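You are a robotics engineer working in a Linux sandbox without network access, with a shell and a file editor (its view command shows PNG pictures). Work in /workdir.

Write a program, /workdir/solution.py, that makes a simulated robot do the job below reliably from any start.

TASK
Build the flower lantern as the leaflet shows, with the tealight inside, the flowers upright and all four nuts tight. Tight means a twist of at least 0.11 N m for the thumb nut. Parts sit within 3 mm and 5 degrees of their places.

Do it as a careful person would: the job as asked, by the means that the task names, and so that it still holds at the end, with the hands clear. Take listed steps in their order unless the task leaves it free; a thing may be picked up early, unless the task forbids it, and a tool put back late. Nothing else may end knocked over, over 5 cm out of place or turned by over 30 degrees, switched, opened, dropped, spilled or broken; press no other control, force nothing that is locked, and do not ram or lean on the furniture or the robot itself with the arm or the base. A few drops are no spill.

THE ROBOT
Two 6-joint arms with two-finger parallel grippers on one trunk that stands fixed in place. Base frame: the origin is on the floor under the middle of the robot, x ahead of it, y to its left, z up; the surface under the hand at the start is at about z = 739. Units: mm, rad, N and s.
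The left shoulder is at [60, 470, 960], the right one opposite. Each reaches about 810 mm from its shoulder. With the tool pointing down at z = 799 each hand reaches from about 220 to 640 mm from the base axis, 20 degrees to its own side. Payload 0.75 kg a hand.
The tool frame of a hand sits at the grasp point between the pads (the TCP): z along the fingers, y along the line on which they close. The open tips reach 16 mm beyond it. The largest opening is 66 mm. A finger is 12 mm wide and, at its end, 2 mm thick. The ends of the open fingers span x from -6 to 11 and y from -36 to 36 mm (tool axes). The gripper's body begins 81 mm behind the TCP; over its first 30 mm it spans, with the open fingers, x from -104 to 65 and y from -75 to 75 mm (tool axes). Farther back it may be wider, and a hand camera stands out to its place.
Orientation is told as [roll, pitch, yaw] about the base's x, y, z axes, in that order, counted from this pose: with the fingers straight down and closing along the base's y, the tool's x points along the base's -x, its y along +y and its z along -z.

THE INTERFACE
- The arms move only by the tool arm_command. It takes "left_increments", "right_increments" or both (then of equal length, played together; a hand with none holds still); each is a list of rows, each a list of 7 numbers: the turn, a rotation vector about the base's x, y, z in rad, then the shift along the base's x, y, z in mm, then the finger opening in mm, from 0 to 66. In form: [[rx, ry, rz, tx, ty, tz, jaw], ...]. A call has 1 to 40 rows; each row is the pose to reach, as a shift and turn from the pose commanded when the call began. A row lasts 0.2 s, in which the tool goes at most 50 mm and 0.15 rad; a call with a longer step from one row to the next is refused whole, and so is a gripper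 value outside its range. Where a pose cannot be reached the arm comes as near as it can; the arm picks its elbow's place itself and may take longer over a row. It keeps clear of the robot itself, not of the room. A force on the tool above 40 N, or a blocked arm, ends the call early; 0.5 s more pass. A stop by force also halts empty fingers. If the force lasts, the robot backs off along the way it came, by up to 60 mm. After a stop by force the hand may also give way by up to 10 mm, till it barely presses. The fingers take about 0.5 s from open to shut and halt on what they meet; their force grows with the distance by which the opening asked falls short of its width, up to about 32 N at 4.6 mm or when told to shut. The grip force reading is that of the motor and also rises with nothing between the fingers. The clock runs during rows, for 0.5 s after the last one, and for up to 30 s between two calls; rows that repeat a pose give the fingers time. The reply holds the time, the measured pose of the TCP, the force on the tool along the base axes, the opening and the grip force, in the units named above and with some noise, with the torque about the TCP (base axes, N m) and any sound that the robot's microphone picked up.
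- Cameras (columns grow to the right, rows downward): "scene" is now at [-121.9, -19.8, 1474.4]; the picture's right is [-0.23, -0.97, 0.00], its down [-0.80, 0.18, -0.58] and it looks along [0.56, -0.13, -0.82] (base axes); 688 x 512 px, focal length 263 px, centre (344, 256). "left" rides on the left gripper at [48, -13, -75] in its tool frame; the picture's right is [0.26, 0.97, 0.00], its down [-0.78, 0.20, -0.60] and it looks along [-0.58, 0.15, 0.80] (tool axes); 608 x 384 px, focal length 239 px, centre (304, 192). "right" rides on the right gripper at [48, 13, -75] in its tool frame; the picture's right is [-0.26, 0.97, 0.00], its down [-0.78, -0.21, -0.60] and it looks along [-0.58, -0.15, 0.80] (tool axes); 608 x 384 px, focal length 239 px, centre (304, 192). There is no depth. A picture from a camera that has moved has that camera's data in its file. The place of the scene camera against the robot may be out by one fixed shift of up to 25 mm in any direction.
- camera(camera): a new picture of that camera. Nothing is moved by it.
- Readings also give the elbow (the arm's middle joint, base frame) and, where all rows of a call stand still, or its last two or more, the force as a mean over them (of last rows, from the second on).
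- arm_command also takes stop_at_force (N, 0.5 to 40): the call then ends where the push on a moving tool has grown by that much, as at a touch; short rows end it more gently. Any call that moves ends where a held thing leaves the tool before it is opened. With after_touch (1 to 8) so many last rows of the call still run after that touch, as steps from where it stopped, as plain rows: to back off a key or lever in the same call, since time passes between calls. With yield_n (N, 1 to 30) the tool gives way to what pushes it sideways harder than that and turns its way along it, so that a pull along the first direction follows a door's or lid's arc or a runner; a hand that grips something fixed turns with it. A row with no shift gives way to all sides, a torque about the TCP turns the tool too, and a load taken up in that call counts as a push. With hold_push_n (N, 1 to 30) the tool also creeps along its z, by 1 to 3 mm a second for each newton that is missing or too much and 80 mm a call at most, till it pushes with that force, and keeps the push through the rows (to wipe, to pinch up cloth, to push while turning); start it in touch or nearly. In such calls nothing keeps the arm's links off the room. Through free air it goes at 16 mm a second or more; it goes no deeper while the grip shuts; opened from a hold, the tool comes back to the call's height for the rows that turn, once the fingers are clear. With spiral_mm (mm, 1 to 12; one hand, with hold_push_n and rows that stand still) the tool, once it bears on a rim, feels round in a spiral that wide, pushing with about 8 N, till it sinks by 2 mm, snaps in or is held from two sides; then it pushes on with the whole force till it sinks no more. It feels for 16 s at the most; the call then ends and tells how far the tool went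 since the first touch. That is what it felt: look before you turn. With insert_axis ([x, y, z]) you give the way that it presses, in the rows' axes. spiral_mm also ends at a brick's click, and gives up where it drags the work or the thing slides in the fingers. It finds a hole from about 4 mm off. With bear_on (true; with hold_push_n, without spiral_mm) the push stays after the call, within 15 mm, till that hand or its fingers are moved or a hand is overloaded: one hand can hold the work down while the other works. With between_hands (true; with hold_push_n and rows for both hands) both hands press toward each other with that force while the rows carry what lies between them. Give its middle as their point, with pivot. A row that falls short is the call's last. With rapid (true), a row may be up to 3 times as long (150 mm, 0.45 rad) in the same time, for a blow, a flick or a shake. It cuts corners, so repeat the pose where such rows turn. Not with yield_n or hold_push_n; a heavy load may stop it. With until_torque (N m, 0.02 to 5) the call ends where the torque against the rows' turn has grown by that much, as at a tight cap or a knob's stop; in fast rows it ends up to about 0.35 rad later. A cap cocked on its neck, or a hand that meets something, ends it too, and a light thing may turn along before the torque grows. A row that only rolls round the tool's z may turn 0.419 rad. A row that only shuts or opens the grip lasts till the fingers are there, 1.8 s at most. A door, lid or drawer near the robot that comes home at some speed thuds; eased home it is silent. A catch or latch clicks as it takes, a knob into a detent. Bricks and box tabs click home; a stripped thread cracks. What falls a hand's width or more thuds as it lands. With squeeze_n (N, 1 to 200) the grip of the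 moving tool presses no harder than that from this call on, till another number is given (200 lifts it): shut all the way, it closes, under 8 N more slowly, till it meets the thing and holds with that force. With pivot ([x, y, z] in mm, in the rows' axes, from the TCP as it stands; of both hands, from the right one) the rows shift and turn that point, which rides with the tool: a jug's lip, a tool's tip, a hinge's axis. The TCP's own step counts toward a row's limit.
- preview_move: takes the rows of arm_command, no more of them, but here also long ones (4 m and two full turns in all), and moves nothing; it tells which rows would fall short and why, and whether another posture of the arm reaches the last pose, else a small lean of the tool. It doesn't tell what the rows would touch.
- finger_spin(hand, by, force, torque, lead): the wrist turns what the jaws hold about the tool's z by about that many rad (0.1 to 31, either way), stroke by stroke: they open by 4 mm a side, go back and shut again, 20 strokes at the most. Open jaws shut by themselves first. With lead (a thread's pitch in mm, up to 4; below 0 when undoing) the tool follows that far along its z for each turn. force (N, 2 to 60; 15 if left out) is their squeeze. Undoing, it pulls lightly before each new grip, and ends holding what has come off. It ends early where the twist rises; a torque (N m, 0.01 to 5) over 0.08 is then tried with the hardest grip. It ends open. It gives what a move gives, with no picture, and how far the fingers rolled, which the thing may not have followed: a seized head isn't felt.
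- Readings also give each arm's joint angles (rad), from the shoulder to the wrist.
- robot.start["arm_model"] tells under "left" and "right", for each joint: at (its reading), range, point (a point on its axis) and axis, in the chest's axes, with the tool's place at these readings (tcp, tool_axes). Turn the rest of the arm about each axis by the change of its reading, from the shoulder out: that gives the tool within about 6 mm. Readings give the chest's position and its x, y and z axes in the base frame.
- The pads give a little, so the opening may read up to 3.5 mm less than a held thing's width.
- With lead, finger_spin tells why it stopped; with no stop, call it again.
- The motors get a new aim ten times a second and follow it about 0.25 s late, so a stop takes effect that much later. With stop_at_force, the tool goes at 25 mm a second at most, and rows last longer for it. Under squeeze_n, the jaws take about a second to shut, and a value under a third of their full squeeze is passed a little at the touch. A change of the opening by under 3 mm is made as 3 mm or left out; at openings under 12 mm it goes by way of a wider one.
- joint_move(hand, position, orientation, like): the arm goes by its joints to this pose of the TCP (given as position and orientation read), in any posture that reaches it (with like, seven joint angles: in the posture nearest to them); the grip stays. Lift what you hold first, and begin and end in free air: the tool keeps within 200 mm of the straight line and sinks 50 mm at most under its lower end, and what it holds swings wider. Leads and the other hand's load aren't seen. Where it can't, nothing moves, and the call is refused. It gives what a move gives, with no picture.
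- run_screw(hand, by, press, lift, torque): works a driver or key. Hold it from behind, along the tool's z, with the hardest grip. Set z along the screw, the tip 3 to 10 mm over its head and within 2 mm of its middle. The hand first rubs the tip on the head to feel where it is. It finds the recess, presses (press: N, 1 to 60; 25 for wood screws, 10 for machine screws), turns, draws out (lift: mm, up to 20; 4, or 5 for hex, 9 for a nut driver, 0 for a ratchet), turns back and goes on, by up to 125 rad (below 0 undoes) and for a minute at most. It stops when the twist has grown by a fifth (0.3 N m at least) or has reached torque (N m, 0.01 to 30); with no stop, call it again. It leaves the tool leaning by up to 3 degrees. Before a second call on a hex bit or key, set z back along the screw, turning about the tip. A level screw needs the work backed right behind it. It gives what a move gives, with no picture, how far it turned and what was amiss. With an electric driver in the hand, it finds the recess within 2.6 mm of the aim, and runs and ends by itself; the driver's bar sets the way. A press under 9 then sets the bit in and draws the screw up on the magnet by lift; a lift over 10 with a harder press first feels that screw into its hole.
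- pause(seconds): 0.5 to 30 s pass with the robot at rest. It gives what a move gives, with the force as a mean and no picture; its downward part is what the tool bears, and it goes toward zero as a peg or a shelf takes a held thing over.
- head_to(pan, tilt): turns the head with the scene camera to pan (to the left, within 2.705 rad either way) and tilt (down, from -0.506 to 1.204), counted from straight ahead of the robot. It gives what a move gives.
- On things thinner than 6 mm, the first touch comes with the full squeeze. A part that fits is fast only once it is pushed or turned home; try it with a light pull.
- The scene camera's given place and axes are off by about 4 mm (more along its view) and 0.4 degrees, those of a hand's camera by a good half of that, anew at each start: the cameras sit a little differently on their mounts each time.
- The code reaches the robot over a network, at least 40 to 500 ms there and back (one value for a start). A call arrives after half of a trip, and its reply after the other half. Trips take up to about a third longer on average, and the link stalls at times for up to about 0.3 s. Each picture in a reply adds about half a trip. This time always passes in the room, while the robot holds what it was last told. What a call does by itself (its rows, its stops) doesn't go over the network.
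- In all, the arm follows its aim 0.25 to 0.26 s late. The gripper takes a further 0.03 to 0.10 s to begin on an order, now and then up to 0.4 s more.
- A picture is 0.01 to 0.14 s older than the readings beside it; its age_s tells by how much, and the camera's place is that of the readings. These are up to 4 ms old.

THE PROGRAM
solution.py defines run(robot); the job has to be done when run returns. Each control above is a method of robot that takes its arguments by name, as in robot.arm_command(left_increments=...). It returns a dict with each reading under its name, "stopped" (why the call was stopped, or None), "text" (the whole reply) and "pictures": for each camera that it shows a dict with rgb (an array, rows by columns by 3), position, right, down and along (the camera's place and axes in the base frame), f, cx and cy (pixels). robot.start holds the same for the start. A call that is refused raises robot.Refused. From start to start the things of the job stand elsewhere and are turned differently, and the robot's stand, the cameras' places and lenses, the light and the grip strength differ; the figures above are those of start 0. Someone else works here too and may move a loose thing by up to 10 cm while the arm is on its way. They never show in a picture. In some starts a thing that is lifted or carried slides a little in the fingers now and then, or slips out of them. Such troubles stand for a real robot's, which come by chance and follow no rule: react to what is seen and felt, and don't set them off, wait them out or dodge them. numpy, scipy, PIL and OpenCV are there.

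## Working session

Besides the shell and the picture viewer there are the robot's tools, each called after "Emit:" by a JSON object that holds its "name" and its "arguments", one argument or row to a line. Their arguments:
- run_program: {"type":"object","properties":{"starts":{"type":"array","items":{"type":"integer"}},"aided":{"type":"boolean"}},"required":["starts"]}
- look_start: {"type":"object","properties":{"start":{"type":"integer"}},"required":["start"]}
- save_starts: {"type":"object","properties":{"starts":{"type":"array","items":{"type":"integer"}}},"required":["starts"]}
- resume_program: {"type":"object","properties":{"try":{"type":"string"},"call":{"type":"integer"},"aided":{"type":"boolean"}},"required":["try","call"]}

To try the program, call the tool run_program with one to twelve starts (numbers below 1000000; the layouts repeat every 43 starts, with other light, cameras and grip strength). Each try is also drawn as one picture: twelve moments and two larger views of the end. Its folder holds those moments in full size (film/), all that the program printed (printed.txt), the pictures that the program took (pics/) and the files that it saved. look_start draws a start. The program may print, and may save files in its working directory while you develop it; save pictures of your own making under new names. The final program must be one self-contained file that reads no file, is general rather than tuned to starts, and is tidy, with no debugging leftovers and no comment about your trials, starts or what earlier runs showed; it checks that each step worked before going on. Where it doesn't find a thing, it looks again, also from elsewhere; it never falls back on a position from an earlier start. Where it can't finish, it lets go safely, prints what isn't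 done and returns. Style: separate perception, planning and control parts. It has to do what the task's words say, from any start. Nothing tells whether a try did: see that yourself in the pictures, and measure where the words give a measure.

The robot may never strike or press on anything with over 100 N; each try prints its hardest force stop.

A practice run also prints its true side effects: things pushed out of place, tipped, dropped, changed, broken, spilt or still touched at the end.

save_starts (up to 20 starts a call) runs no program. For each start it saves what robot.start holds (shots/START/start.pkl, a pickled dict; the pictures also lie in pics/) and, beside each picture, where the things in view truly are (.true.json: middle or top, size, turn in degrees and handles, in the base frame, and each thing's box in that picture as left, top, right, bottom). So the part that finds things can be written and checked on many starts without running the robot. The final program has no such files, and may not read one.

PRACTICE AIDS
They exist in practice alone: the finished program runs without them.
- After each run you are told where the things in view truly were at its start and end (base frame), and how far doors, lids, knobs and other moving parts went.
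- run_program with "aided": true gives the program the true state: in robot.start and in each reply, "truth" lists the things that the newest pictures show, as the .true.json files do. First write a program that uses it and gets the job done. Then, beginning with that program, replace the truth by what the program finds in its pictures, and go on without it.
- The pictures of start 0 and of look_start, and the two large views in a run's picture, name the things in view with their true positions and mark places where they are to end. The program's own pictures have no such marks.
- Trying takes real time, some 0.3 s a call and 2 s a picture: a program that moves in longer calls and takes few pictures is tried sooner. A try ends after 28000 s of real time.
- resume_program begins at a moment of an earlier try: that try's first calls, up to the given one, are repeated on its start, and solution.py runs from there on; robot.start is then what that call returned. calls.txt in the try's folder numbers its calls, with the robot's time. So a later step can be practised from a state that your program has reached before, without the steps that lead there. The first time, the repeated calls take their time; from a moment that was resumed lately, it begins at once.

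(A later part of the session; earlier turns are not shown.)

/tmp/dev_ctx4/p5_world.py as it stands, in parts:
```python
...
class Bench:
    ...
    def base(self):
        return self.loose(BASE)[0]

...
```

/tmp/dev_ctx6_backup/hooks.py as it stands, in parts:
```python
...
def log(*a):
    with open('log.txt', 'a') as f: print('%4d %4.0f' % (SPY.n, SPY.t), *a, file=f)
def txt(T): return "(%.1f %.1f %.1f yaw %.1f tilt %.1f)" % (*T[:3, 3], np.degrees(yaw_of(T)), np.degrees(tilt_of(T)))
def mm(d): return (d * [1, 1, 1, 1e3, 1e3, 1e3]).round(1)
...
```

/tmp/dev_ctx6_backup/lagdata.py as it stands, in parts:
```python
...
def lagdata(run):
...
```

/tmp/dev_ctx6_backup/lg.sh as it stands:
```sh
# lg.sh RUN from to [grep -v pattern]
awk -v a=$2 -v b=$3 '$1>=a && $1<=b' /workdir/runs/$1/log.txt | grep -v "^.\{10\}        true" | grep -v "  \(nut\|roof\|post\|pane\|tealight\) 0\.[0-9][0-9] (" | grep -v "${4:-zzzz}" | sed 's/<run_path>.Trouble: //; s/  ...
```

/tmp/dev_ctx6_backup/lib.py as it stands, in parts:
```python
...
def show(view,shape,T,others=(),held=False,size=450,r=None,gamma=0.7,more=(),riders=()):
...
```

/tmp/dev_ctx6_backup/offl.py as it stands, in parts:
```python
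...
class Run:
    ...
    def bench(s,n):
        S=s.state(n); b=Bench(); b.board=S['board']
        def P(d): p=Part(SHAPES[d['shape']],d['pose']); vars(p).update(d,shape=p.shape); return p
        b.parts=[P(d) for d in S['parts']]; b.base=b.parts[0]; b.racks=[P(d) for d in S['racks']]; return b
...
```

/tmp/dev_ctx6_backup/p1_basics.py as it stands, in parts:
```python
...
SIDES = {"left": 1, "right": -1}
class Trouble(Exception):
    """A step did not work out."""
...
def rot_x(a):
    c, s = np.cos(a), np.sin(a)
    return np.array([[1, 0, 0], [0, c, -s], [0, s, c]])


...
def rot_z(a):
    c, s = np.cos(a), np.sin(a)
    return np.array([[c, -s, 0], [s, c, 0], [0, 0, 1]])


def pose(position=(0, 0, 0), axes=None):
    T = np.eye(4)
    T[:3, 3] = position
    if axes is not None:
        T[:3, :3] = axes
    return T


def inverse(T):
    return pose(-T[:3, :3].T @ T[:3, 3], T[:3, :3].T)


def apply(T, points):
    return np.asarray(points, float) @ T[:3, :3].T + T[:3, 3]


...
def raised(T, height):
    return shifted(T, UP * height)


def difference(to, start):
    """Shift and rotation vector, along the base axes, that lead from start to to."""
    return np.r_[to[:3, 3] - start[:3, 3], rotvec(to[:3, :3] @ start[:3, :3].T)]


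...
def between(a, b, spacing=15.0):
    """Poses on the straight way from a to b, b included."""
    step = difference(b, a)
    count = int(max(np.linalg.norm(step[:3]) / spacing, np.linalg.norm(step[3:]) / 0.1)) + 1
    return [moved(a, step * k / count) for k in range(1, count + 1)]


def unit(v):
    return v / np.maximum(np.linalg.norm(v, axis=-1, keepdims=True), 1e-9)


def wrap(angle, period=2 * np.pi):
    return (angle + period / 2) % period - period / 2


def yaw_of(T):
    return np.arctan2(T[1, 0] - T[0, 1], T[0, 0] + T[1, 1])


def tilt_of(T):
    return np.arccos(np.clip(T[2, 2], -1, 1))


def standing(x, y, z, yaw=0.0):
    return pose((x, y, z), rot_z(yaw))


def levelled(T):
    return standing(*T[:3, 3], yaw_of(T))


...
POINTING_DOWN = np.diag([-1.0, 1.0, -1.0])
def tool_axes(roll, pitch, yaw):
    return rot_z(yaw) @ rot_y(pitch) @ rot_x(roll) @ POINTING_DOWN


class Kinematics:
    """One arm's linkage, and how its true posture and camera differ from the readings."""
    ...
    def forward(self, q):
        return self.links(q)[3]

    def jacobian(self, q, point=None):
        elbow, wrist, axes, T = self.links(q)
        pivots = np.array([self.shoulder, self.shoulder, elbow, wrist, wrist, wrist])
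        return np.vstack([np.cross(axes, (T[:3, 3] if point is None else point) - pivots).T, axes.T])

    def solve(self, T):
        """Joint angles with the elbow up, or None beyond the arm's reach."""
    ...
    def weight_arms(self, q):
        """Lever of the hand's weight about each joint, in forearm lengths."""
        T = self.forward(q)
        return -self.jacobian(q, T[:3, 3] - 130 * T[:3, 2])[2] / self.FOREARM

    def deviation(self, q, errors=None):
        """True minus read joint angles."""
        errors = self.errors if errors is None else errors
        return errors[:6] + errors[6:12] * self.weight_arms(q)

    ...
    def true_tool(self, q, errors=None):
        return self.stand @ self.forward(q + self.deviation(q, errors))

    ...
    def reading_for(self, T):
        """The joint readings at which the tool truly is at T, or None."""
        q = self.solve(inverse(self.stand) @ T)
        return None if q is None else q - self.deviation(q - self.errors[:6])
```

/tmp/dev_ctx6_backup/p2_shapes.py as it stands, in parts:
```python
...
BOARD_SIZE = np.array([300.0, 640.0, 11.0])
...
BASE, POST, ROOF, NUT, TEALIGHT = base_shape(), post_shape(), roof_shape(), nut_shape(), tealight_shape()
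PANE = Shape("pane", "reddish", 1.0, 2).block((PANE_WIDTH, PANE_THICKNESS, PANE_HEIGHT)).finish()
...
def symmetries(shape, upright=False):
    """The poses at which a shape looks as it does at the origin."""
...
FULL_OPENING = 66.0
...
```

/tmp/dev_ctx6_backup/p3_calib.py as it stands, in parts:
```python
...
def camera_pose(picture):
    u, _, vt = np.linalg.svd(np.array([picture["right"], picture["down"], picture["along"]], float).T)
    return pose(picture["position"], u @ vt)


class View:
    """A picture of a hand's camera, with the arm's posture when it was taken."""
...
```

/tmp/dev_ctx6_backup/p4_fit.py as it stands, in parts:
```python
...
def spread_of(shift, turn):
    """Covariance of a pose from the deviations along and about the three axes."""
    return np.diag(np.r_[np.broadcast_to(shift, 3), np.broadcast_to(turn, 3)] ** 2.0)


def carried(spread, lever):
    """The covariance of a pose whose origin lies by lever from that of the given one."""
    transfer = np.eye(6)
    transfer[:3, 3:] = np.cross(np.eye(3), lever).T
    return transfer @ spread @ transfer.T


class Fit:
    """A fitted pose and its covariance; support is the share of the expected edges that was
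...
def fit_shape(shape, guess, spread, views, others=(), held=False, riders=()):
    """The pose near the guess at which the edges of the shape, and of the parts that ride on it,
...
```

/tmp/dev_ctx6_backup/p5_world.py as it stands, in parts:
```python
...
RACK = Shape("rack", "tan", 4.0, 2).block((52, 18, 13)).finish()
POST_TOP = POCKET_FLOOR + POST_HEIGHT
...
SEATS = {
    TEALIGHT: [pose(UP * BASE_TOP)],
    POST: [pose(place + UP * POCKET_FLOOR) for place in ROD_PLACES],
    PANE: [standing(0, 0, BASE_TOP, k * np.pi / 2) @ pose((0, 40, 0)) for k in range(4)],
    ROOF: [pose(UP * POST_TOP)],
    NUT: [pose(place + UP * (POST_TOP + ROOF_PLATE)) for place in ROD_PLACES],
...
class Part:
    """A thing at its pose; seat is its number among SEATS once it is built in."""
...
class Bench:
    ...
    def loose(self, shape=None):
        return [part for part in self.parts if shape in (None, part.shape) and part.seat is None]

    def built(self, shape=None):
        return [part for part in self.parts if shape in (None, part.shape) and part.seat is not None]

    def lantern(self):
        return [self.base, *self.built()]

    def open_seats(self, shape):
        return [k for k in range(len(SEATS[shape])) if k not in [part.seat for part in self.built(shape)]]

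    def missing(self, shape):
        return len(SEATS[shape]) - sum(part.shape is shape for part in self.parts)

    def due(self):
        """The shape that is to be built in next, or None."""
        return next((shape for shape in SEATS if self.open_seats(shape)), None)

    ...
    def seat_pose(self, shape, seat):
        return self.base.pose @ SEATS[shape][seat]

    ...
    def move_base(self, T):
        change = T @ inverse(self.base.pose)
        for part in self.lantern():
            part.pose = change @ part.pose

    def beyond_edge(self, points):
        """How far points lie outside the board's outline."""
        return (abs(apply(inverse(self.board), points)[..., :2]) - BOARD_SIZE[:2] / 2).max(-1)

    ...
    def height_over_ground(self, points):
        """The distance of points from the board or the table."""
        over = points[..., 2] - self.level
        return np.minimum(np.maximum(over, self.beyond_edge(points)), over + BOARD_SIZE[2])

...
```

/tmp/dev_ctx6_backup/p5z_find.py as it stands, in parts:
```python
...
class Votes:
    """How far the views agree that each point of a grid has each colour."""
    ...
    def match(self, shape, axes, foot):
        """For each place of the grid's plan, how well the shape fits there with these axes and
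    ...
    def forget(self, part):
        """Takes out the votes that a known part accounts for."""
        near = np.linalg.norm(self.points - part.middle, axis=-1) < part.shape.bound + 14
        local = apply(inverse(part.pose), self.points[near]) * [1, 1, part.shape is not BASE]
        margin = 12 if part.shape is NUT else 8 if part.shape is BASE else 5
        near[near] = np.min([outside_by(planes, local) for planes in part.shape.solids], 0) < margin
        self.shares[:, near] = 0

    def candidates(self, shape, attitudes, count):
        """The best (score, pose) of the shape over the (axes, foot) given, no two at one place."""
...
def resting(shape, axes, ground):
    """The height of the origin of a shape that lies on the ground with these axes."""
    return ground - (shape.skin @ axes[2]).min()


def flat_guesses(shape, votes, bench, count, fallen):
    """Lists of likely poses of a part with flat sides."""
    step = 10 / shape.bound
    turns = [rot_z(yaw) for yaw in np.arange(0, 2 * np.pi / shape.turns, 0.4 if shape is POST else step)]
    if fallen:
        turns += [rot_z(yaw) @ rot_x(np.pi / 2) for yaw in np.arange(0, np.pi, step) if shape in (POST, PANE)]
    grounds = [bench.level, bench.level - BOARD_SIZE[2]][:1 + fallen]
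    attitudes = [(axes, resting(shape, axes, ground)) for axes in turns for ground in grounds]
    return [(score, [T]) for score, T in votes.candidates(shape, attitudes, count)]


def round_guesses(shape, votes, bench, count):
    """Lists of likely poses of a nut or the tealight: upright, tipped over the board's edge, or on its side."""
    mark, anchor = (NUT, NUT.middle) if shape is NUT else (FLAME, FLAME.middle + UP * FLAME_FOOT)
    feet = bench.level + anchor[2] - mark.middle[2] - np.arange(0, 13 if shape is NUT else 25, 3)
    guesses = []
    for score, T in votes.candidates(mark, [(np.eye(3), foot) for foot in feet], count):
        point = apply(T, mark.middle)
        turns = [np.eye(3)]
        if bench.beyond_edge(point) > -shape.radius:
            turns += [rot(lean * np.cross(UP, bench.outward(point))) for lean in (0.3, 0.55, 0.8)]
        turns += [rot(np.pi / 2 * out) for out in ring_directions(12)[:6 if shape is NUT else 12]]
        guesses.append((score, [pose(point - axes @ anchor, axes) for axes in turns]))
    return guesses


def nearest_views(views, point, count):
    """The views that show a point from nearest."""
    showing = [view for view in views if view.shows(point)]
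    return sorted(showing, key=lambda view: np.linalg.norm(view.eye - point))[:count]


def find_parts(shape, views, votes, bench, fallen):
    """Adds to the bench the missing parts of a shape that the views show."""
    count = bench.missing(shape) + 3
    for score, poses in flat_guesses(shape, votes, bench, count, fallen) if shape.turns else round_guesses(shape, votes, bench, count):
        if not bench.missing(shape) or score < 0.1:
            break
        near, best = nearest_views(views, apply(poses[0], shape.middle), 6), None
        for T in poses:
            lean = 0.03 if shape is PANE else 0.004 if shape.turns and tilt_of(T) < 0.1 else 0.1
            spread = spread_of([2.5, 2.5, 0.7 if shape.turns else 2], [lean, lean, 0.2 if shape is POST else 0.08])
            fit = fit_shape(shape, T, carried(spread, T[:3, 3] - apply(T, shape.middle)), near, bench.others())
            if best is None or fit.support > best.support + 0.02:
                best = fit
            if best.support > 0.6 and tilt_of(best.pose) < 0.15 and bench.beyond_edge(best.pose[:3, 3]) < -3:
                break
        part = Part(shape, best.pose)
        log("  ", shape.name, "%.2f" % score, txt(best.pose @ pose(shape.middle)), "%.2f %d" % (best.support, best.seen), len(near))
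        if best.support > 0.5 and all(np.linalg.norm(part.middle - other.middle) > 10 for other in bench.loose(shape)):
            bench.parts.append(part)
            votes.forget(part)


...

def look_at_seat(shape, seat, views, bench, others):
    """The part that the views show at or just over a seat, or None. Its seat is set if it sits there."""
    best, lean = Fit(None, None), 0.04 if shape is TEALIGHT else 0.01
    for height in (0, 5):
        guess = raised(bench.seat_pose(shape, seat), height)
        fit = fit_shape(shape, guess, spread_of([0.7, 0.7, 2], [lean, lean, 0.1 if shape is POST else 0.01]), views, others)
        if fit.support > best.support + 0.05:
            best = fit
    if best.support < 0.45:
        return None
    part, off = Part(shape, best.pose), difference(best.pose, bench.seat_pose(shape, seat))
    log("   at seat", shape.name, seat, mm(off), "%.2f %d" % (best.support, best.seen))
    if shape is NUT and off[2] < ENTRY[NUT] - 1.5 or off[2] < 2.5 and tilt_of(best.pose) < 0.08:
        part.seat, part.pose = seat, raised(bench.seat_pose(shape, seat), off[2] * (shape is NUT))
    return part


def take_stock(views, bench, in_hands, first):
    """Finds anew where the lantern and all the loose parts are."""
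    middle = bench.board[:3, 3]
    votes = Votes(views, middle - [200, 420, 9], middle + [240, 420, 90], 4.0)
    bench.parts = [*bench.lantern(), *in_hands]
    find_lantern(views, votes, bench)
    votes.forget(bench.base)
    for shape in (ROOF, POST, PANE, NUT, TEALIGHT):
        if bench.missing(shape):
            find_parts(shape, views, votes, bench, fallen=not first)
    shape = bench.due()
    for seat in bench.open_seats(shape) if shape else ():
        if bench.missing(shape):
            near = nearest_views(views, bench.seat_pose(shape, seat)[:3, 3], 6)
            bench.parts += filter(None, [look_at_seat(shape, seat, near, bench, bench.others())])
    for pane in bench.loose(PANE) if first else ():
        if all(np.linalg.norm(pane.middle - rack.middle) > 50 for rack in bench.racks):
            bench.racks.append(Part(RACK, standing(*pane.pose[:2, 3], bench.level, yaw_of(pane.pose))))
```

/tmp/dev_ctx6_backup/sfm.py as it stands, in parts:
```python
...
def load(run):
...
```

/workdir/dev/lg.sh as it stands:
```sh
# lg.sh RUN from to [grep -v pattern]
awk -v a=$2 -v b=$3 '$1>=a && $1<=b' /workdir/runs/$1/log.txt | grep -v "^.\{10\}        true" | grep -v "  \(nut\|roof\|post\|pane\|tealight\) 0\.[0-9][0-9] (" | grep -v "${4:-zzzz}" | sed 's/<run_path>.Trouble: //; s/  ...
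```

```bash
cd /workdir; cp -r dev /tmp/dev_ctx6_backup 2>/dev/null; mkdir -p old; cp dev/p[0-9]*.py old/
export OMP_NUM_THREADS=1 OPENBLAS_NUM_THREADS=1; python3 - <<'E'
import pickle,re,collections
for run in ('030_start16','030_start4'):
    C=pickle.load(open('/workdir/runs/%s/calls.pkl'%run,'rb'))
    c=collections.Counter()
    for n,name,k,r in C:
        t=re.sub(r'[-\d.]+','#',r['text'])
        for l in t.split('\n'):
            if not re.match(r'\s*(t|left|right|chest|head)[ _:]',l): c[name+'|'+l[:170]]+=1
    for k,v in c.most_common(14): print(run[-4:],v,k)
print(C[0][3].keys()); print([ (n,k) for n,name,k,r in C if name=='joint_move'])
E
```

```text
rt16 2 arm_command|stopped in row # (right hand): the torque grew by the amount asked; the commanded pose is now the measured one
art4 1133 arm_command|stops so far: #, the hardest at # N
art4 3 arm_command|stopped in row # (right hand): the force on the tool passed its limit at # N (the readings are from after the stop); the commanded pose is now the measured one
dict_keys(['stopped', 'text', 't', 'left_position', 'left_orientation', 'left_ft_force', 'left_torque', 'left_grip_width', 'left_grasp_force', 'left_joint angles', 'left_elbow', 'right_position', 'right_orientation', 'right_ft_force', 'right_torque', 'right_grip_width', 'right_grasp_force', 'right_joint angles', 'right_elbow', 'chest position', 'chest axes', 'head pan, tilt'])
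[(1, {'hand': 'left', 'position': [383.9, 164.8, 968.7], 'orientation': [0.007, 0.009, -0.002]}), (2, {'hand': 'right', 'position': [335.0, -113.3, 1033.4], 'orientation': [-0.009, 0.009, 0.002]})]
```

```bash
cd /workdir; cat > dev/p7_arm.py <<'E'


# ======================================================================================
# Control: one arm
# ======================================================================================

class Arm:
    """Moves a tool to true poses, making up for the sag and the friction of the arm's joints."""

    # A joint rests at its command plus its sag, give or take its friction; both grow with the weight's lever.
    SAG = np.array([0, 16.5, 6, 45, 22, 0]) / 1000
    FRICTION = np.array([2.5, 6.2, 7.5, 2.3, 3.8, 3.7]) / 1000
    LOAD_FRICTION = np.array([0, 8.6, 1, 5, 5, 0]) / 1000

    def __init__(self, robot, side):
        self.robot, self.side = robot, side
        mount = inverse(self.read_pose(robot.start)) @ camera_pose(robot.start["pictures"][side])
        self.kinematics = Kinematics((60, 470 * SIDES[side], 960), mount)
        self.bias = np.zeros(6)    # what the commands need besides, learnt on the way
        self.balance = np.ones(3)  # the camera's white balance
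        self.jaw = FULL_OPENING
        self.read(robot.start)
        self.order = self.read_pose(robot.start)  # the commanded pose

    def read_pose(self, reply):
        return pose(reply[self.side + "_position"], tool_axes(*reply[self.side + "_orientation"]))

    def read(self, reply):
        self.joints = self.kinematics.solve(self.read_pose(reply))
        self.opening = reply[self.side + "_grip_width"]
        self.force = np.array(reply[self.side + "_ft_force"])
        self.twist = -self.read_pose(reply)[:3, 2] @ reply[self.side + "_torque"]

    @property
    def tool(self):
        return self.kinematics.true_tool(self.joints)

    @property
    def command(self):
        return self.kinematics.solve(self.order)

    def look(self):
        view = View(self.robot.camera(camera=self.side)["pictures"][self.side], self.side, self.kinematics, self.opening)
        view.balance = self.balance
        return view

    def band(self, q):
        """The middle and the half width of the commands under which the joints rest at q."""
        levers = self.kinematics.weight_arms(q + self.kinematics.errors[:6])
        return q - self.SAG * levers + self.bias, self.FRICTION + self.LOAD_FRICTION * abs(levers)

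    def strain(self):
        """Where each command stands in its band: beyond -1 and 1 the joint pushes against something."""
        middle, half = self.band(self.joints)
        return (self.command - middle) / half

    def take_charge(self):
        """Commands the arm to stay where it is, so that the commanded pose is known exactly."""
        middle = self.band(self.joints)[0]
        self.order = self.kinematics.forward(middle)
        angles = Rotation.from_matrix(self.order[:3, :3] @ POINTING_DOWN).as_euler("xyz")
        self.read(self.robot.joint_move(hand=self.side, position=self.order[:3, 3].tolist(), orientation=angles.tolist()))

    def postures(self, poses):
        postures = [self.kinematics.reading_for(T) for T in poses]
        if any(q is None for q in postures):
            raise Trouble(f"a pose is out of the {self.side} arm's reach")
        return postures

    def commands(self, postures, speed):
        """Commanded joint angles, row by row, that lead the joints through the postures."""
        stations, strain = [self.command], self.strain().clip(-1, 1)
        for before, q in zip([self.joints, *postures], postures):
            strain = np.where(abs(q - before) > 4e-4, np.sign(q - before), strain)
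            middle, half = self.band(q)
            stations.append(middle + strain * half)
        fine = np.vstack([stations[0], *(np.linspace(a, b, 2 + int(abs(b - a).max() / 0.05))[1:]
                                         for a, b in zip(stations, stations[1:]))])
        tools = [self.kinematics.forward(q) for q in fine]
        steps = np.array([difference(b, a) for a, b in zip(tools, tools[1:])])
        cost = np.maximum(np.linalg.norm(steps[:, :3], axis=1) / (0.2 * speed), np.linalg.norm(steps[:, 3:], axis=1) / 0.135)
        reached = np.r_[0, np.cumsum(cost + 1e-9)]
        marks = np.linspace(0, reached[-1], int(reached[-1]) + 2)
        if len(marks) > 2:
            marks = np.insert(marks, -1, 0.25 * marks[-2] + 0.75 * marks[-1])
        return np.array([np.interp(marks[1:], reached, column) for column in fine.T]).T

    def play(self, poses, **options):
        """Commands the poses, one a row, in one call; tells why it was stopped, if it was."""
        steps = [difference(T, self.order) for T in poses]
        rows = [[*map(float, step[3:]), *map(float, step[:3]), float(self.jaw)] for step in steps]
        reply = self.robot.arm_command(**{self.side + "_increments": rows}, **options)
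        self.read(reply)
        self.order = poses[-1]
        if reply["stopped"]:
            self.take_charge()
        return reply["stopped"]

    def send(self, commands, bearing=False):
        """Plays commanded joint angles; bearing tells that the tool may press on something at their end."""
        before, passed = self.joints, np.vstack([self.command, commands])
        for first in range(0, len(commands), 38):
            stopped = self.play([self.kinematics.forward(q) for q in commands[first:first + 38]])
            if stopped:
                raise Trouble(f"the {self.side} arm was stopped: {stopped}")
        if not bearing:
            went, last, strain = self.joints - before, passed[-1] - passed[max(len(passed) - 3, 0)], self.strain()
            expected = np.where((abs(went) > 0.004) & (went * last > 0), np.sign(went), strain.clip(-1, 1))
            self.bias += 0.3 * ((strain - expected) * self.band(self.joints)[1]).clip(-0.01, 0.01)

    def relax(self):
        """Takes back what the commands lie beyond the thing that the tool bears on."""
        middle, half = self.band(self.joints)
        self.play([self.kinematics.forward(middle + 0.5 * half * self.strain().clip(-1, 1))])

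    def roll(self, angle, pace=0.4, sink=0.0, **options):
        """Turns the wrist alone, by pace a row, while the command sinks by sink."""
        shares = np.linspace(0, 1, 2 + int(abs(angle) / pace))[1:]
        return self.play([raised(self.order @ pose(axes=rot_z(share * angle)), -share * sink) for share in shares], **options)

    def set_jaw(self, opening):
        self.jaw = float(np.clip(opening, 0, FULL_OPENING))
        self.roll(0)

    def follow(self, poses, speed=200, bearing=False):
        self.send(self.commands(self.postures(poses), speed), bearing)

    def line(self, T, speed=100, bearing=False):
        self.follow(between(self.tool, T), speed, bearing)

    def miss(self, T, point):
        """By what shift of the point (given in the tool's frame) and what turn the tool misses T."""
        return difference(T @ pose(point), self.tool @ pose(point))

    def settle(self, T, point=(0, 0, 0), across=0.5, along=1.5, angle=0.012, tries=4, bearing=False):
        """Nudges the joints until the point lies within across (level) and along (in height) of its place."""
        allowed = np.array([across, across, along, angle, angle, angle])
        for _ in range(tries):
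            miss = self.miss(T, point)
            if np.hypot(*miss[:2]) < across and (abs(miss) < allowed).all():
                break
            self.nudge(miss, point, allowed, bearing)

    def nudge(self, miss, point, allowed, bearing):
        """One small step, preferring joints that need not turn back."""
        q = self.joints + self.kinematics.deviation(self.joints)
        slopes = self.kinematics.jacobian(q, apply(self.kinematics.forward(q), point)) / allowed[:, None]
        half, strain, best = self.band(self.joints)[1], self.strain().clip(-1, 1), (np.inf, None)
        for used in np.array(list(itertools.product((True, False), repeat=6))[:-1]):
            step, part = np.zeros(6), slopes[:, used]
            step[used] = np.linalg.solve(part.T @ part + np.eye(used.sum()) / 0.1 ** 2, part.T @ (miss / allowed))
            scatter = (0.2 * half.clip(max=0.006) + 0.12 * half * abs(np.sign(step) - strain)) * used * np.linalg.norm(slopes, axis=0)
            best = min(best, (((slopes @ step - miss / allowed) ** 2).sum() + scatter @ scatter, step), key=lambda pair: pair[0])
        step = best[1]
        change = step + half * np.where(step != 0, np.sign(step) - strain, 0)
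        self.send(np.linspace(self.command, self.command + change, 2 + int(abs(change).max() / 0.04))[1:], bearing)
E
python3 - <<'E'
import sys; sys.path.insert(0,'/workdir/dev')
exec(open('/workdir/dev/lagdata.py').read())
# check sign conventions of band against recorded data
D=lagdata('030_start16')
import numpy as np
SAG=Arm.SAG
S=pickle.load(open(sorted(glob.glob('/workdir/runs/030_start16/state/*.pkl'))[0],'rb'))
res=[]
for d in D:
    if d['odd'] or d['n']>1200: continue
    K=Kinematics((60,470*SIDES[d['s']],960),np.eye(4)); e=S['arms'][d['s']]['errors']
    w=K.weight_arms(d['q']+e[:6]); mid=d['q']-SAG*w; half=Arm.FRICTION+Arm.LOAD_FRICTION*abs(w)
    went=d['q']-d['before']; last=d['qs'][-1]-d['qs'][max(len(d['qs'])-3,0)]
    ok=(abs(went)>0.004)&(went*last>0)
    res.append(np.where(ok,(d['cmd']-mid-np.sign(went)*half)*1e3,np.nan))
res=np.array(res); print(np.nanmedian(res,0), np.nanmedian(abs(res-np.nanmedian(res,0)),0)*1.48)
T=pose((300,100,900),tool_axes(0.1,-0.3,2.0)); print(Rotation.from_matrix(T[:3,:3]@POINTING_DOWN).as_euler('xyz'))
E
```

```text
[ 0.55  2.96 -1.14 -0.08 -0.21  0.15] [1.71 2.85 4.51 2.65 3.98 3.75]
[ 0.1 -0.3  2. ]
```

```bash
cd /workdir; python3 - <<'E'
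from dev.sub import sub
sub('dev/p7_arm.py','''        steps = [difference(T, self.order) for T in poses]
''','''        steps = [difference(T, self.order) for T in poses]
        for before, step in zip(steps, steps[1:]):
            if before[3:] @ step[3:] < -1:  # past half a turn
                step[3:] -= 2 * np.pi * unit(step[3:])
''')
E
W=130 bash dev/lg.sh 030_start16 87 241 "locate\|held\|gripped\|width\|sites\|at grip" ; W=130 bash dev/lg.sh 030_start16 241 377 "locate\|held\|gripped\|width\|sites\|at grip" | tail -42
```

```text
 87 137 at seat tealight 0 [0.5 -0.8 0.6 -6.4 -3.8 -0 ] 0.96 298
 87 137 BUILD post (530.0 302.9 748.2 yaw 89.8 tilt 0.6) seat 0 left 10
 106 159 above [-0.5 1.4 -2.1 13.1 1.5 -2 ] [4.6 -5.9 -1.5]
 107 161 in -2.3 [0.1 1 1.5]
 115 170 above [0.4 -0.1 2 -3.6 3.3 2.4] [0.9 -0.7 2.5]
 116 171 in -5.6 [1.4 -2 2.7]
 117 173 down [0.5 -0.5 -0.7 -2.3 1.8 1.7] [0.5 -1.8 2.3]
 118 174 down [0.6 -0.4 -1.8 -0 0.5 1.2] [1.2 -1.3 1.5]
 119 176 down [0.7 -0.1 -2.8 4.6 2 -2.1] [0.9 -2.3 3 ]
 121 178 seat -0.8 [0.9 -1.5 8.7]
 123 179 height -0.6
 127 183 at seat post 0 [-0.1 0.6 0.9 -0 -5 -4.1] 0.79 626
 127 183 BUILD post (529.5 231.0 748.2 yaw 89.8 tilt 0.5) seat 3 left 25
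 144 205 above [-0.2 -0.2 1.2 0 0 -11 ] [1.6 -1.9 -2.6]
 145 207 in -7.3 [5 -5.6 1.4]
 146 209 down [0.4 0.8 -6.1 11.3 4.6 6.9] [3.7 -3.5 1.7]
 147 210 down [0.1 1.6 -13 23.4 16 10.4] [2.3 -4.2 6 ]
 148 212 down [0.9 0.6 -12.9 21.2 15.4 10.5] [0.9 0.1 1.8]
 150 215 seat 5.5 [0.5 0.2 1.3]
 152 216 height 3.6
 154 219 seat 3.6 [-1.7 3.5 4.1]
 156 220 height 4.1
 158 225 seat 0.0 [3 -2.6 2.3]
 160 226 height -0.5
 164 230 at seat post 3 [0.1 0.2 0.1 0.8 -2.9 -10.9] 0.74 831
 164 230 BUILD post (454.6 303.4 747.5 yaw 90.3 tilt 0.4) seat 1 left 5
 183 253 above [0.6 0.8 0 3.1 -7.2 2.6] [-4.9 7.5 -1.6]
 184 255 in -10.0 [1.7 -3 3.1]
 185 256 down [0.1 -0.8 1.7 -1.2 3.1 -2.1] [1.2 -2.3 3.1]
 186 258 down [0.7 -1.3 1.8 -0.9 1.3 -2.8] [0.8 -0.8 2.3]
 187 260 down [0.6 -1 0.4 4.9 2.9 -4.1] [1.6 -3.8 2.8]
 189 262 seat 4.8 [-2.6 6.1 16.4]
 191 263 height 4.9
 193 267 seat 4.8 [-3.9 7.3 11.6]
 195 267 height 4.6
 197 272 seat 0.6 [0.4 0.5 8.7]
 199 273 height 0.3
 203 277 at seat post 1 [-0.4 0.6 0.9 2.4 -0.3 -8.5] 0.82 557
 203 277 BUILD post (454.4 231.4 747.9 yaw 90.0 tilt 0.6) seat 2 left 20
 220 298 above [0.6 0.2 0.6 7.1 -2.4 -1 ] [1.8 -3.3 1.7]
 221 300 in -0.9 [-0.9 1.3 2.5]
 229 308 above [-1.5 -0.6 -0.5 0.3 0 -0.8] [-3.1 8.2 -2.4]
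 230 310 in -7.8 [2.6 -3.4 1.3]
 231 312 down [0.6 0.7 -3.2 -0.2 2 2.6] [0.3 -2.4 1.5]
 232 313 down [0.8 0 -3.6 1.7 2.6 1.6] [2 -2.4 2.3]
 233 315 down [1.3 -0.5 -3.4 -0.2 1.7 0.7] [1 -2.8 1.8]
 235 317 seat -0.4 [1.9 -3.1 2.5]
 237 318 height -0.9
 241 322 at seat post 2 [0.9 -0.8 -1.6 5.7 -0.3 44.8] 0.84 795
 241 322 BUILD pane (496.6 -258.7 749.9 yaw -0.4 tilt 2.0) seat 3 right 15
 241 322 at seat post 2 [0.9 -0.8 -1.6 5.7 -0.3 44.8] 0.84 795
 241 322 BUILD pane (496.6 -258.7 749.9 yaw -0.4 tilt 2.0) seat 3 right 15
 261 347 above [-0 -0.3 -0.6 -11.4 3 -0.6] [5.6 6.9 -0.9]
 262 350 in -2.6 [1.8 0.7 1.8]
 266 355 above [0 -0.1 -1 -3.4 0.5 5.9] [1.9 2 1.8]
 267 356 in -5.3 [1.6 2 2.3]
 268 357 down [0.6 0.9 -1.6 -2.5 1.5 -4.5] [0.8 1.4 1.9]
 269 359 down [1.3 0.7 -2.1 -3.1 3.3 -1.4] [1.9 1.6 2 ]
 270 360 down [1 0.8 -2.1 -4 2.8 -6.4] [1.5 2.4 1.7]
 272 363 seat -1.2 [2.1 1.3 7.9]
 274 364 height -2.7
 278 368 at seat pane 3 [-0.6 -0 -0.8 4.8 6.6 3.2] 0.95 251
 278 368 BUILD pane (497.1 -202.5 749.5 yaw -0.2 tilt 2.2) seat 0 right 15
 297 391 above [-0.4 -1.7 -1.5 -9.1 -0.6 1.8] [-0.3 -0.9 0.9]
 298 392 in -7.2 [0 2.4 2.4]
 299 394 down [0.7 1.3 -0.6 4.8 2.5 0.7] [2.1 2.5 2.3]
 300 395 down [0.7 1 -0.6 -0.5 2.8 2.9] [1.7 1.3 2.9]
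 301 397 down [0.7 1.4 -0.6 1.3 2.8 0.3] [0.8 2.5 2.9]
 303 399 seat -0.9 [0.4 3.9 10.9]
 305 400 height -9.3
 309 405 at seat pane 0 [-0.2 -0.2 1.5 -1.2 4.5 -1.5] 0.92 324
 309 405 BUILD pane (497.6 -146.0 749.1 yaw -0.1 tilt 2.4) seat 1 right 0
 328 428 above [0.2 0.5 0.1 1.9 -6.9 1.7] [-5.6 -7.9 -2.4]
 329 429 in -0.7 [2.6 4.2 13.7]
 334 436 above [-0.4 0.4 -0.4 -2.4 3.5 -4 ] [1.5 2 1.8]
 335 438 in -1.6 [1.1 2.7 9.8]
 340 444 above [0.2 0 1.1 0.8 -2.1 -0.4] [4.5 8.1 -0.5]
 341 446 in -8.3 [0.1 -0.3 -0.1]
 342 447 down [1.4 1.7 -4.7 -2.3 5.1 0.2] [1.4 1.8 3 ]
 343 449 down [1.5 1.4 -6 -7.9 2.3 -3.2] [1.3 2.9 3.8]
 344 450 down [0.8 1.3 -6.1 -12.1 9.2 0.9] [1.7 4.5 2.4]
 346 452 seat 2.9 [1 0.9 1.3]
 348 453 height 1.9
 352 457 at seat pane 1 [-0.4 -0.1 -0 3.4 4.5 8.2] 0.96 313
 352 457 BUILD pane (497.5 -90.1 748.8 yaw -0.2 tilt 2.1) seat 2 right 10
 369 478 above [-0.3 0.3 -0.3 -0.7 1.7 -2.1] [-0.8 0.5 1.8]
 370 480 in -6.1 [0.5 0.9 3 ]
 371 481 down [0.2 0.2 0.9 1.7 2.8 -3.3] [-0.6 0.3 1.7]
 372 483 down [-0.3 0.5 -1 0.1 3.9 -8.9] [0.8 1.8 2.5]
 373 484 down [-0.6 1.1 -1.7 0.2 5.7 -0.8] [0.5 3.4 3.2]
 375 486 seat 0.1 [-0.4 1.9 8.4]Traceback (most recent call last):
  File "<stdin>", line 2, in <module>
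  File "/workdir/dev/sub.py", line 2, in sub
    f='/workdir/dev/'+f; s=open(f).read(); assert s.count(a)>=1,(f,a); open(f,'w').write(s.replace(a,b))
                           ~~~~^^^
FileNotFoundError: [Errno 2] No such file or directory: '/workdir/dev/dev/p7_arm.py'
```

```bash
cd /workdir; python3 - <<'E'
from dev.sub import sub
sub('p7_arm.py','''        steps = [difference(T, self.order) for T in poses]
''','''        steps = [difference(T, self.order) for T in poses]
        for before, step in zip(steps, steps[1:]):
            if before[3:] @ step[3:] < -1:  # past half a turn
                step[3:] -= 2 * np.pi * unit(step[3:])
''')
E
W=130 bash dev/lg.sh 030_start16 1402 1500 "locate\|held\|gripped\|width\|sites\|at grip" | cut -c1-110 | tail -36; grep -n "drag\|DRAG" runs/030_start4/log.txt | head -24 | cut -c1-150
```

```text
1402 1964 lantern (337.2 -34.7 748.8 yaw -97.7 tilt 0.8) 0.51 11065
1402 1964 lantern (337.3 -35.0 748.9 yaw 172.2 tilt 0.6) 0.50 11068
1402 1964 BUILD nut (345.9 -205.7 749.9 yaw -0.0 tilt 0.8) seat 3 right 0
1421 2004 above [-0.2 0 1.3 0.8 -3.2 3.3] [-1.7 -3.8 -1.2]
1422 2005 on rod -1.5 [0.5 -2.5 9.6]
1425 2009 height 4.3
1429 2015 nut gap 3.78 [0.2 0.7 -0.5] 0.77 [-0.67 0.7 16.38]
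1431 2017 settled [-0.3 -0.9 1.6 4.9 1.7 -0 ] [-0 0.6 0.6 8.5 -8.7 4.3]
1433 2021 rolled q6 2.68 0.02 [4.3 2.7 -1.3] 17.0 None 
1437 2025 nut gap 3.60 [3.5 -1 0.5] 0.80 [-0.61 2.85 21.43]
1442 2030 settled [0.4 -2.9 -3.4 5 -5.7 -0 ] [-1.8 -1.3 -1.5 -1.6 -5.5 -0.1]
1444 2034 rolled q6 2.68 0.04 [3.2 4 0.7] 17.0 None 
1448 2040 nut gap 2.48 [1.6 0.9 -0.4] 0.75 [0.52 -0.21 17.12]
1450 2044 rolled q6 2.67 0.04 [2.1 3.1 4 ] 17.0 None 
1454 2049 nut gap 2.02 [-1.8 -1.1 0.2] 0.75 [-1.86 0.32 18.31]
1459 2053 settled [-1.7 -1 -0.3 6.5 -9.4 -0 ] [-0.3 -0 -0.4 12.4 -8 -2.1]
1461 2057 rolled q6 2.67 -0.03 [2.8 4 1.1] 17.0 None 
1465 2062 nut gap 0.95 [0.2 -0.9 -0.4] 0.74 [-1.68 1.62 22.51]
1470 2066 settled [-1.1 -2.3 -3.9 14 -8.4 0 ] [-1.4 -1 -0.5 2.8 -10.3 -2.2]
1472 2071 rolled q6 -1.60 0.02 [-5.7 -5.9 -4.4] 17.0 None 
1473 2074 rolled q6 -0.51 0.04 [-1.7 -2.6 3.1] 17.0 None 
1474 2078 rolled q6 0.57 0.07 [1.7 2.6 1 ] 17.0 None 
1475 2081 rolled q6 1.68 0.04 [6.4 6.9 1.9] 17.0 None 
1476 2084 rolled q6 2.72 -0.04 [5.5 4.8 2.2] 17.0 None 
1480 2089 nut gap 0.53 [2.9 0.5 0.3] 0.73 [-0.6 0.78 20.58]
1485 2093 settled [-0.4 -1 -1.6 4.7 -10.2 0 ] [0.3 -0.3 -1 6.8 -12.6 0 ]
1487 2097 rolled q6 -1.59 0.05 [-5.8 -5.9 0.8] 17.0 None 
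1488 2101 rolled q6 -0.51 0.01 [-5.4 -5.9 -1.5] 17.0 None 
1489 2104 rolled q6 0.58 0.06 [0.5 0.6 6.1] 17.0 None 
1490 2108 rolled q6 1.68 0.04 [3.1 4.1 5.4] 17.0 None 
1491 2110 STOP stopped in row 8 (right hand): the torque grew by the amount asked; the commanded pose is now t
1491 2110 rolled q6 2.23 -0.16 [2 1.6 0.8] 17.0 stopped in row 8 (right hand): the torque grew by the amount a
1492 2111 more q6 2.26 0.18 [3 2.5 4 ] None 
1493 2113 more q6 2.33 0.22 [-0.7 -1.6 -0.5] None 
1494 2114 more q6 2.39 0.23 [-0.1 1 -0.5] None 
1495 2115 more q6 2.45 0.27 [0.2 1.9 0.8] None 
32:  82  140 DRAG (568.5 -47.3 745.8 yaw 0.1 tilt 0.2) [-120.   20.    0.] 7 of 7 right [-40. -40.  65.] 20
37:  93  158    drag [-3.7  2.6  0.1  4.   6.2  8.7] [10.3  5.8  0.5] 4.1
38:  94  159    drag [ 1.1  0.8  0.6  5.2  1.6 -2.5] [ 5.1  2.9 -2.3] 4.1
39:  95  161    drag [-2.1  0.2  0.5 -5.5  6.9 -3.7] [10.3  5.3  1.5] 4.1
40:  96  162    drag [ 0.4  0.1  0.9 -1.2 -2.6  2.9] [ 8.4  6.  -0.2] 4.1
41:  97  164    drag [-0.5 -0.1  1.  -1.8 -1.3  1.4] [8.1 5.3 0.3] 4.1
42:  98  165    drag [ 0.7 -1.6  1.2  6.2 -0.9  0.5] [8.3 5.2 0.2] 4.1
45: 103  171 TROUBLE <run_path>.Trouble: the base is not where it was ['work', 'step', 'step', 'move_lantern', 'drag', 'locate']
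94: 187  308 DRAG (463.1 -58.3 744.9 yaw -38.4 tilt 0.5) [-20.  80.   0.] 5 of 5 left [-40.  40.  65.] 20
99: 198  328    drag [ 4.1  6.1  0.2  6.  -0.4  9.6] [  7.6 -11.2   1.6] 4.1
100: 199  329    drag [-3.4 -1.8  0.4 -2.   2.9  7.4] [ 6.3 -9.6  0.7] 4.1
101: 200  331    drag [ 1.5  0.3  0.8 -0.1  1.5 -1.6] [ 5.4 -9.1  1.4] 4.1
102: 201  332    drag [ 0.8  1.7  1.   0.6 -3.5 -5.8] [ 5.2 -9.8  0.6] 4.1
297: 444  691 DRAG (453.6 20.3 743.6 yaw -38.0 tilt 0.3) [   0. -160.    0.] 9 of 9 right [ 40. -40.  85.] 20
302: 451  703    drag [ 0.1 -6.8  0.2 -9.6  4.6 -8.4] [5.3 9.2 0. ] 17.3
303: 452  705    drag [ 0.1 -0.7  0.  -4.7  4.9 -2.1] [ 6.   8.6 -0.6] 17.3
304: 453  706    drag [-0.2  0.3  0.2 -2.5  1.7 -1.6] [4.8 8.6 0.1] 17.3
305: 454  707    drag [ 0.7 -0.7  0.1  1.8 -0.8  7.9] [ 5.4  8.5 -0.1] 17.3
306: 455  709    drag [-0.6  0.9  0.2  0.  -3.1 -6. ] [ 5.9  8.3 -0.9] 17.3
307: 456  710    drag [-0.5 -1.1  0.2  1.6 -3.2 -1.4] [ 5.3  8.5 -1.2] 17.3
308: 457  711    drag [ 0.   0.7  0.2 -6.8  2.3  0.6] [5.  7.3 0.9] 17.3
309: 458  713    drag [-0.1 -0.4  0.4 -0.6 -0.5  4.3] [ 5.5  7.  -0.2] 17.3
376: 625  992 DRAG (455.7 -139.1 745.0 yaw -39.2 tilt 0.4) [  0. -60.   0.] 4 of 4 right [ 40. -40.  85.] 0
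381: 632 1016    drag [  2.2  -7.    0.  -10.2   4.5  -3.2] [5.7 7.8 1.6] 17.3
```

```bash
cd /workdir; grep "locate base" runs/030_start16/log.txt | awk '{print $1":"$(NF-1)"/"$NF}' | tr '\n' ' ' | fold -w 200 | awk 'NR<=3 || NR>=5' ; echo; grep "locate [^b]" runs/030_start*/log.txt | awk '{print $(5)":"$(NF-1)"/"$NF}' | tr '\n' ' ' | fold -w 200 | head -5; grep -h "  \(nut\|roof\|post\|pane\|tealight\) 0\.[0-9][0-9] (" runs/030_start16/log.txt | awk '$1<70 || $1==1402 {print $3,$4,$(NF-2),$(NF-1)}' | tr '\n' ';'
```

```text
73:0.89/1105 76:0.91/865 87:0.84/1323 98:0.83/1348 101:0.82/1331 110:0.82/1334 127:0.79/2111 138:0.86/999 141:0.94/142 164:0.79/1106 175:0.72/1489 178:0.72/1426 203:0.73/2470 214:0.78/910 217:0.79/965
 224:0.80/946 241:0.80/2266 255:0.84/1242 258:0.81/1562 265:0.81/1464 278:0.75/2567 289:0.84/1790 292:0.82/2391 309:0.78/3115 320:0.80/2159 323:0.83/2109 332:0.83/2123 338:0.84/2073 352:0.81/3056 365:
0.78/1444 368:0.80/1855 438:0.80/1935 441:0.81/1720 511:0.82/1757 514:0.83/1735 585:0.79/1864 588:0.81/1726 594:0.80/1709 667:0.83/1745 670:0.82/1698 744:0.83/1753 747:0.84/1721 821:0.81/1662 824:0.83
33 1135:0.72/929 1147:0.78/1355 1150:0.79/1196 1227:0.39/1703 1413:0.64/1795 1416:0.66/1663 1499:0.30/897 

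tealight:0.97/310 post:0.84/685 post:0.89/937 post:0.81/589 post:0.79/861 pane:0.89/482 pane:0.90/447 pane:0.89/388 pane:0.90/451 (353.9:0.79/862 (303.0:0.81/309 (344.6:0.92/315 roof:0.86/763 roof:0.8
6/718 tealight:0.96/308 post:0.97/974 post:0.88/891 post:0.92/777 post:0.96/983 nut:0.92/337 nut:0.98/333 nut:0.94/316 nut:0.84/346 nut:0.85/296 nut:0.91/231 nut:0.90/316 nut:0.81/336 (390.5:0.82/312 
(394.9:0.94/336 (514.6:0.90/316 (424.6:0.90/343 (548.5:0.85/224 (556.7:0.81/235 (470.5:0.92/364 (470.0:0.93/324 (393.3:0.94/335 (393.6:0.90/300 (468.2:0.70/336 (425.3:0.89/326 (543.3:0.95/341 (543.3:0
.95/309 (424.3:0.92/337 (395.9:0.90/324 (394.4:0.90/338 (468.9:0.92/319 (482.9:0.93/344 (483.2:0.95/322 (484.2:0.93/348 (484.4:0.96/323 (483.8:0.93/333 (425.4:0.94/318 (440.8:0.93/347 (483.9:0.95/312 
(486.5:0.95/341 (486.4:0.96/323 (486.1:0.96/341 (493.9:0.43/571 (396.2:0.90/320 (407.1:0.96/331 (396.0:0.81/331 (394.5:0.87/332 roof 0.38 0.82 4634;post 0.60 0.79 2758;post 0.57 0.80 2364;post 0.53 0.70 2514;post 0.53 0.15 2867;post 0.51 0.13 2816;post 0.49 0.76 2908;pane 0.62 0.85 1762;pane 0.61 0.83 1730;pane 0.58 0.44 1538;pane 0.58 0.80 1721;pane 0.56 0.83 1669;nut 0.66 0.94 772;nut 0.64 0.87 855;nut 0.56 0.74 800;nut 0.53 0.78 868;tealight 0.44 0.87 943;nut 0.49 0.98 513;nut 0.47 0.78 601;nut 0.43 0.70 755;
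```

```bash
cd /workdir; python3 - <<'E'
s=open('dev/p5z_find.py').read()
a=s.index('def flat_guesses'); b=s.index('def round_guesses')
s=s[:a]+'''def flat_guesses(shape, votes, bench, count, fallen):
    """Likely poses of a part with flat sides, in lists of one: standing or, a post, fallen."""
    step = 10 / shape.bound
    turns = [rot_z(yaw) for yaw in np.arange(0, 2 * np.pi / shape.turns, 0.4 if shape is POST else step)]
    attitudes = [(axes, bench.level) for axes in turns]
    if fallen and shape is not PANE:
        turns += [rot_z(yaw) @ rot_x(np.pi / 2) for yaw in np.arange(0, np.pi, step) if shape is POST]
        attitudes = [(axes, resting(shape, axes, ground)) for axes in turns for ground in (bench.level, bench.level - BOARD_SIZE[2])]
    return [(score, [T]) for score, T in votes.candidates(shape, attitudes, count)]


'''+s[b:]
a=s.index('def find_parts'); b=s.index('def look_at_seat')
s=s[:a]+'''def fit_loose(shape, poses, views, bench):
    """The best fit of a loose part, from some poses at one place."""
    near, best = nearest_views(views, apply(poses[0], shape.middle), 6), Fit(poses[0], None)
    for T in poses:
        lean = 0.03 if shape is PANE else 0.004 if shape.turns and tilt_of(T) < 0.1 else 0.1
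        spread = spread_of([2.5, 2.5, 0.7 if shape.turns else 2], [lean, lean, 0.2 if shape is POST else 0.08])
        fit = fit_shape(shape, T, carried(spread, T[:3, 3] - apply(T, shape.middle)), near, bench.others())
        if fit.seen > 150 and fit.support > best.support + 0.02:
            best = fit
        if best.support > 0.6 and tilt_of(best.pose) < 0.15 and bench.beyond_edge(best.pose[:3, 3]) < -3:
            break
    return best


def accept(shape, fit, bench, least):
    """Adds a fitted part to the bench if it is well supported, rests on the ground and is a new one."""
    part = Part(shape, fit.pose)
    log("  ", shape.name, "0.00", txt(fit.pose @ pose(shape.middle)), "%.2f %d" % (fit.support, fit.seen))
    if (fit.support > least and bench.missing(shape) and abs(bench.height_over_ground(part.skin).min()) < 6
            and all(np.linalg.norm(part.middle - other.middle) > 12 for other in bench.parts)):
        bench.parts.append(part)


def find_parts(shape, views, votes, bench, fallen):
    """Adds to the bench the missing parts of a shape that the views show."""
    count, doubtful = bench.missing(shape) + 4, []
    for score, poses in flat_guesses(shape, votes, bench, count, fallen) if shape.turns else round_guesses(shape, votes, bench, count):
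        if bench.missing(shape) and score > 0.1:
            doubtful.append(fit_loose(shape, poses, views, bench))
            accept(shape, doubtful[-1], bench, 0.72)
    for fit in sorted(doubtful, key=lambda fit: -fit.support) if bench.missing(shape) else ():
        accept(shape, fit, bench, 0.58)


def swung(T, pivot, most):
    """T, and T turned ever farther about an upright axis through the pivot."""
    angles = sorted(0.12 * np.arange(-int(most / 0.12), int(most / 0.12) + 1), key=abs)
    return [standing(*pivot, angle) @ pose(-np.array(pivot)) @ T for angle in angles]


def fit_lantern(guesses, spread, views, bench, *ignored):
    """The best fit of the base with what is built on it; the first good one ends the search."""
    best, others, riders = Fit(None, None), bench.others(*bench.lantern(), *ignored), bench.riders()
    for T in guesses:
        near = views if len(views) < 3 else nearest_views(views, apply(T, BASE.middle), 5)
        fit = fit_shape(BASE, levelled(T), spread, near, others, riders=riders)
        log("   lantern", txt(fit.pose), mm(difference(fit.pose, bench.base.pose)), "%.2f %d" % (fit.support, fit.seen))
        if best.pose is None or fit.support > best.support + 0.02:
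            best = fit
        if best.support > (0.58 if bench.built(ROOF) else 0.68):
            break
    return best


def find_lantern(views, votes, bench):
    """Finds the base, with what is built on it, where it was or else anywhere."""
    last = bench.base.pose
    mark, height = (ROOF, POST_TOP) if bench.built(ROOF) else (BASE, 0)
    attitudes = [(rot_z(yaw), bench.level + height) for yaw in np.arange(0, np.pi / 2, 0.1)]
    guesses = [raised(T, -height) @ turn for _, T in votes.candidates(mark, attitudes, 2)
               for turn in sorted(symmetries(BASE), key=lambda turn: abs(wrap(yaw_of(T @ turn) - yaw_of(last))))]
    symmetric = all(len(bench.built(shape)) in (0, len(SEATS[shape])) for shape in SEATS)
    best = fit_lantern([last, *guesses[::4 if symmetric else 1]], spread_of([4, 4, 0.7], [0.003, 0.003, 0.08]), views, bench)
    if best.support < 0.42:
        raise Trouble("the lantern's base was not found")
    bench.move_base(best.pose)


'''+s[b:]
a=s.index('def take_stock')
s=s[:a]+'''def take_stock(views, bench, in_hands, first):
    """Finds anew where the lantern and all the loose parts are: where they were, in the lantern, or elsewhere."""
    middle = bench.board[:3, 3]
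    votes = Votes(views, middle - [200, 420, 9], middle + [240, 420, 150 if bench.built(ROOF) else 90], 4.0)
    known = [part for part in bench.loose() if part not in (bench.base, *in_hands)]
    bench.parts = [*bench.lantern(), *in_hands]
    find_lantern(views, votes, bench)
    for part in known:
        accept(part.shape, fit_loose(part.shape, [part.pose], views, bench), bench, 0.66)
    shape = bench.due()
    for seat in bench.open_seats(shape) if shape and not first else ():
        if bench.missing(shape):
            near = nearest_views(views, bench.seat_pose(shape, seat)[:3, 3], 6)
            bench.parts += filter(None, [look_at_seat(shape, seat, near, bench, bench.others(), 0.6)])
    for shape in (ROOF, POST, PANE, NUT, TEALIGHT):
        if bench.missing(shape):
            for part in bench.parts:
                votes.forget(part)
            find_parts(shape, views, votes, bench, fallen=not first)
    for pane in bench.loose(PANE) if first else ():
        if all(np.linalg.norm(pane.middle - rack.middle) > 50 for rack in bench.racks):
            bench.racks.append(Part(RACK, standing(*pane.pose[:2, 3], bench.level, yaw_of(pane.pose))))
'''
s=s.replace("def look_at_seat(shape, seat, views, bench, others):","def look_at_seat(shape, seat, views, bench, others, least=0.45):").replace("    if best.support < 0.45:\n        return None","    if best.support < least:\n        return None")
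open('dev/p5z_find.py','w').write(s)
E
cat dev/svload.py dev/det.py | cut -c1-220
```

```text
exec(open('/workdir/dev/off.py').read())
from tab import truth
def survey_views(n):
    st,P=pickle.load(open('/workdir/dev/sv/%d.pkl'%n,'rb')); K={k:Arm(FakeRobot(st),k).kinematics for k in SIDES}
    V=[View(p,k,K[k],66) for k,p in P]
    for k in K:
        g=white_balance([v for v in V if v.side==k])
        for v in V:
            if v.side==k: v.balance=g
    fn='/workdir/dev/sv/%d_cal.pkl'%n
    if not os.path.exists(fn):
        t=time.time(); pts=calibrate(V,[v.free for v in V]); print('cal %.1fs'%(time.time()-t),len(pts)); pickle.dump({k:K[k].errors for k in K},open(fn,'wb'))
    E=pickle.load(open(fn,'rb'))
    for k in K: K[k].errors=E[k]
    for v in V: v.locate()
    return K,V
STARTS=[0,4,6,9,11,12,15,23,24,40]
exec(open('/workdir/dev/svload.py').read())
NAMES={'lantern base':BASE,'battery tealight':TEALIGHT,'lantern roof':ROOF,'grooved post':POST,'flower pane':PANE,'thumb nut':NUT}
if '-q' in sys.argv: log=lambda *a:None
for n in [int(a) for a in sys.argv[1:] if a.isdigit()] or STARTS:
    K,V=survey_views(n); T=truth(n); t=time.time()
    B=find_board(V); level=standing(*B[:3,3],yaw_of(B))
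    for k in K: K[k].stand=level@inverse(B)
    for v in V: v.locate()
    b=[x for x in T if 'board' in x['name']][0]['centre']; print('== start',n,txt(B),b,'%.1fs'%(time.time()-t))
    S=level@inverse(standing(b[0],b[1],750.4)); bench=Bench(level)
    votes=Votes(V,B[:3,3]-[200,370,9],B[:3,3]+[200,370,90],4.0); tv=time.time()-t
    for sh,c in ((BASE,1),(ROOF,1),(POST,4),(PANE,4),(NUT,4),(TEALIGHT,1)):
        F=find_parts(sh,c,V,votes,bench); out=[]
        for p in F:
            x=min((x for x in T if NAMES.get(x['name']) is sh),key=lambda x:np.linalg.norm(apply(S,x['centre'])-p.middle))
            d=p.middle-apply(S,x['centre']); out.append('%.0f,%.0f,%.0f t%d/%d'%(*d,np.degrees(tilt_of(p.pose)),x['tilt'])+(' y%.0f'%np.degrees(wrap(yaw_of(p.pose)-np.radians(x['yaw']),2*np.pi/sh.turns)) if sh.turns else
        print(' ',sh.name,len(F),'|'.join(out))
    print('  time %.1f %.1f'%(tv,time.time()-t))
```

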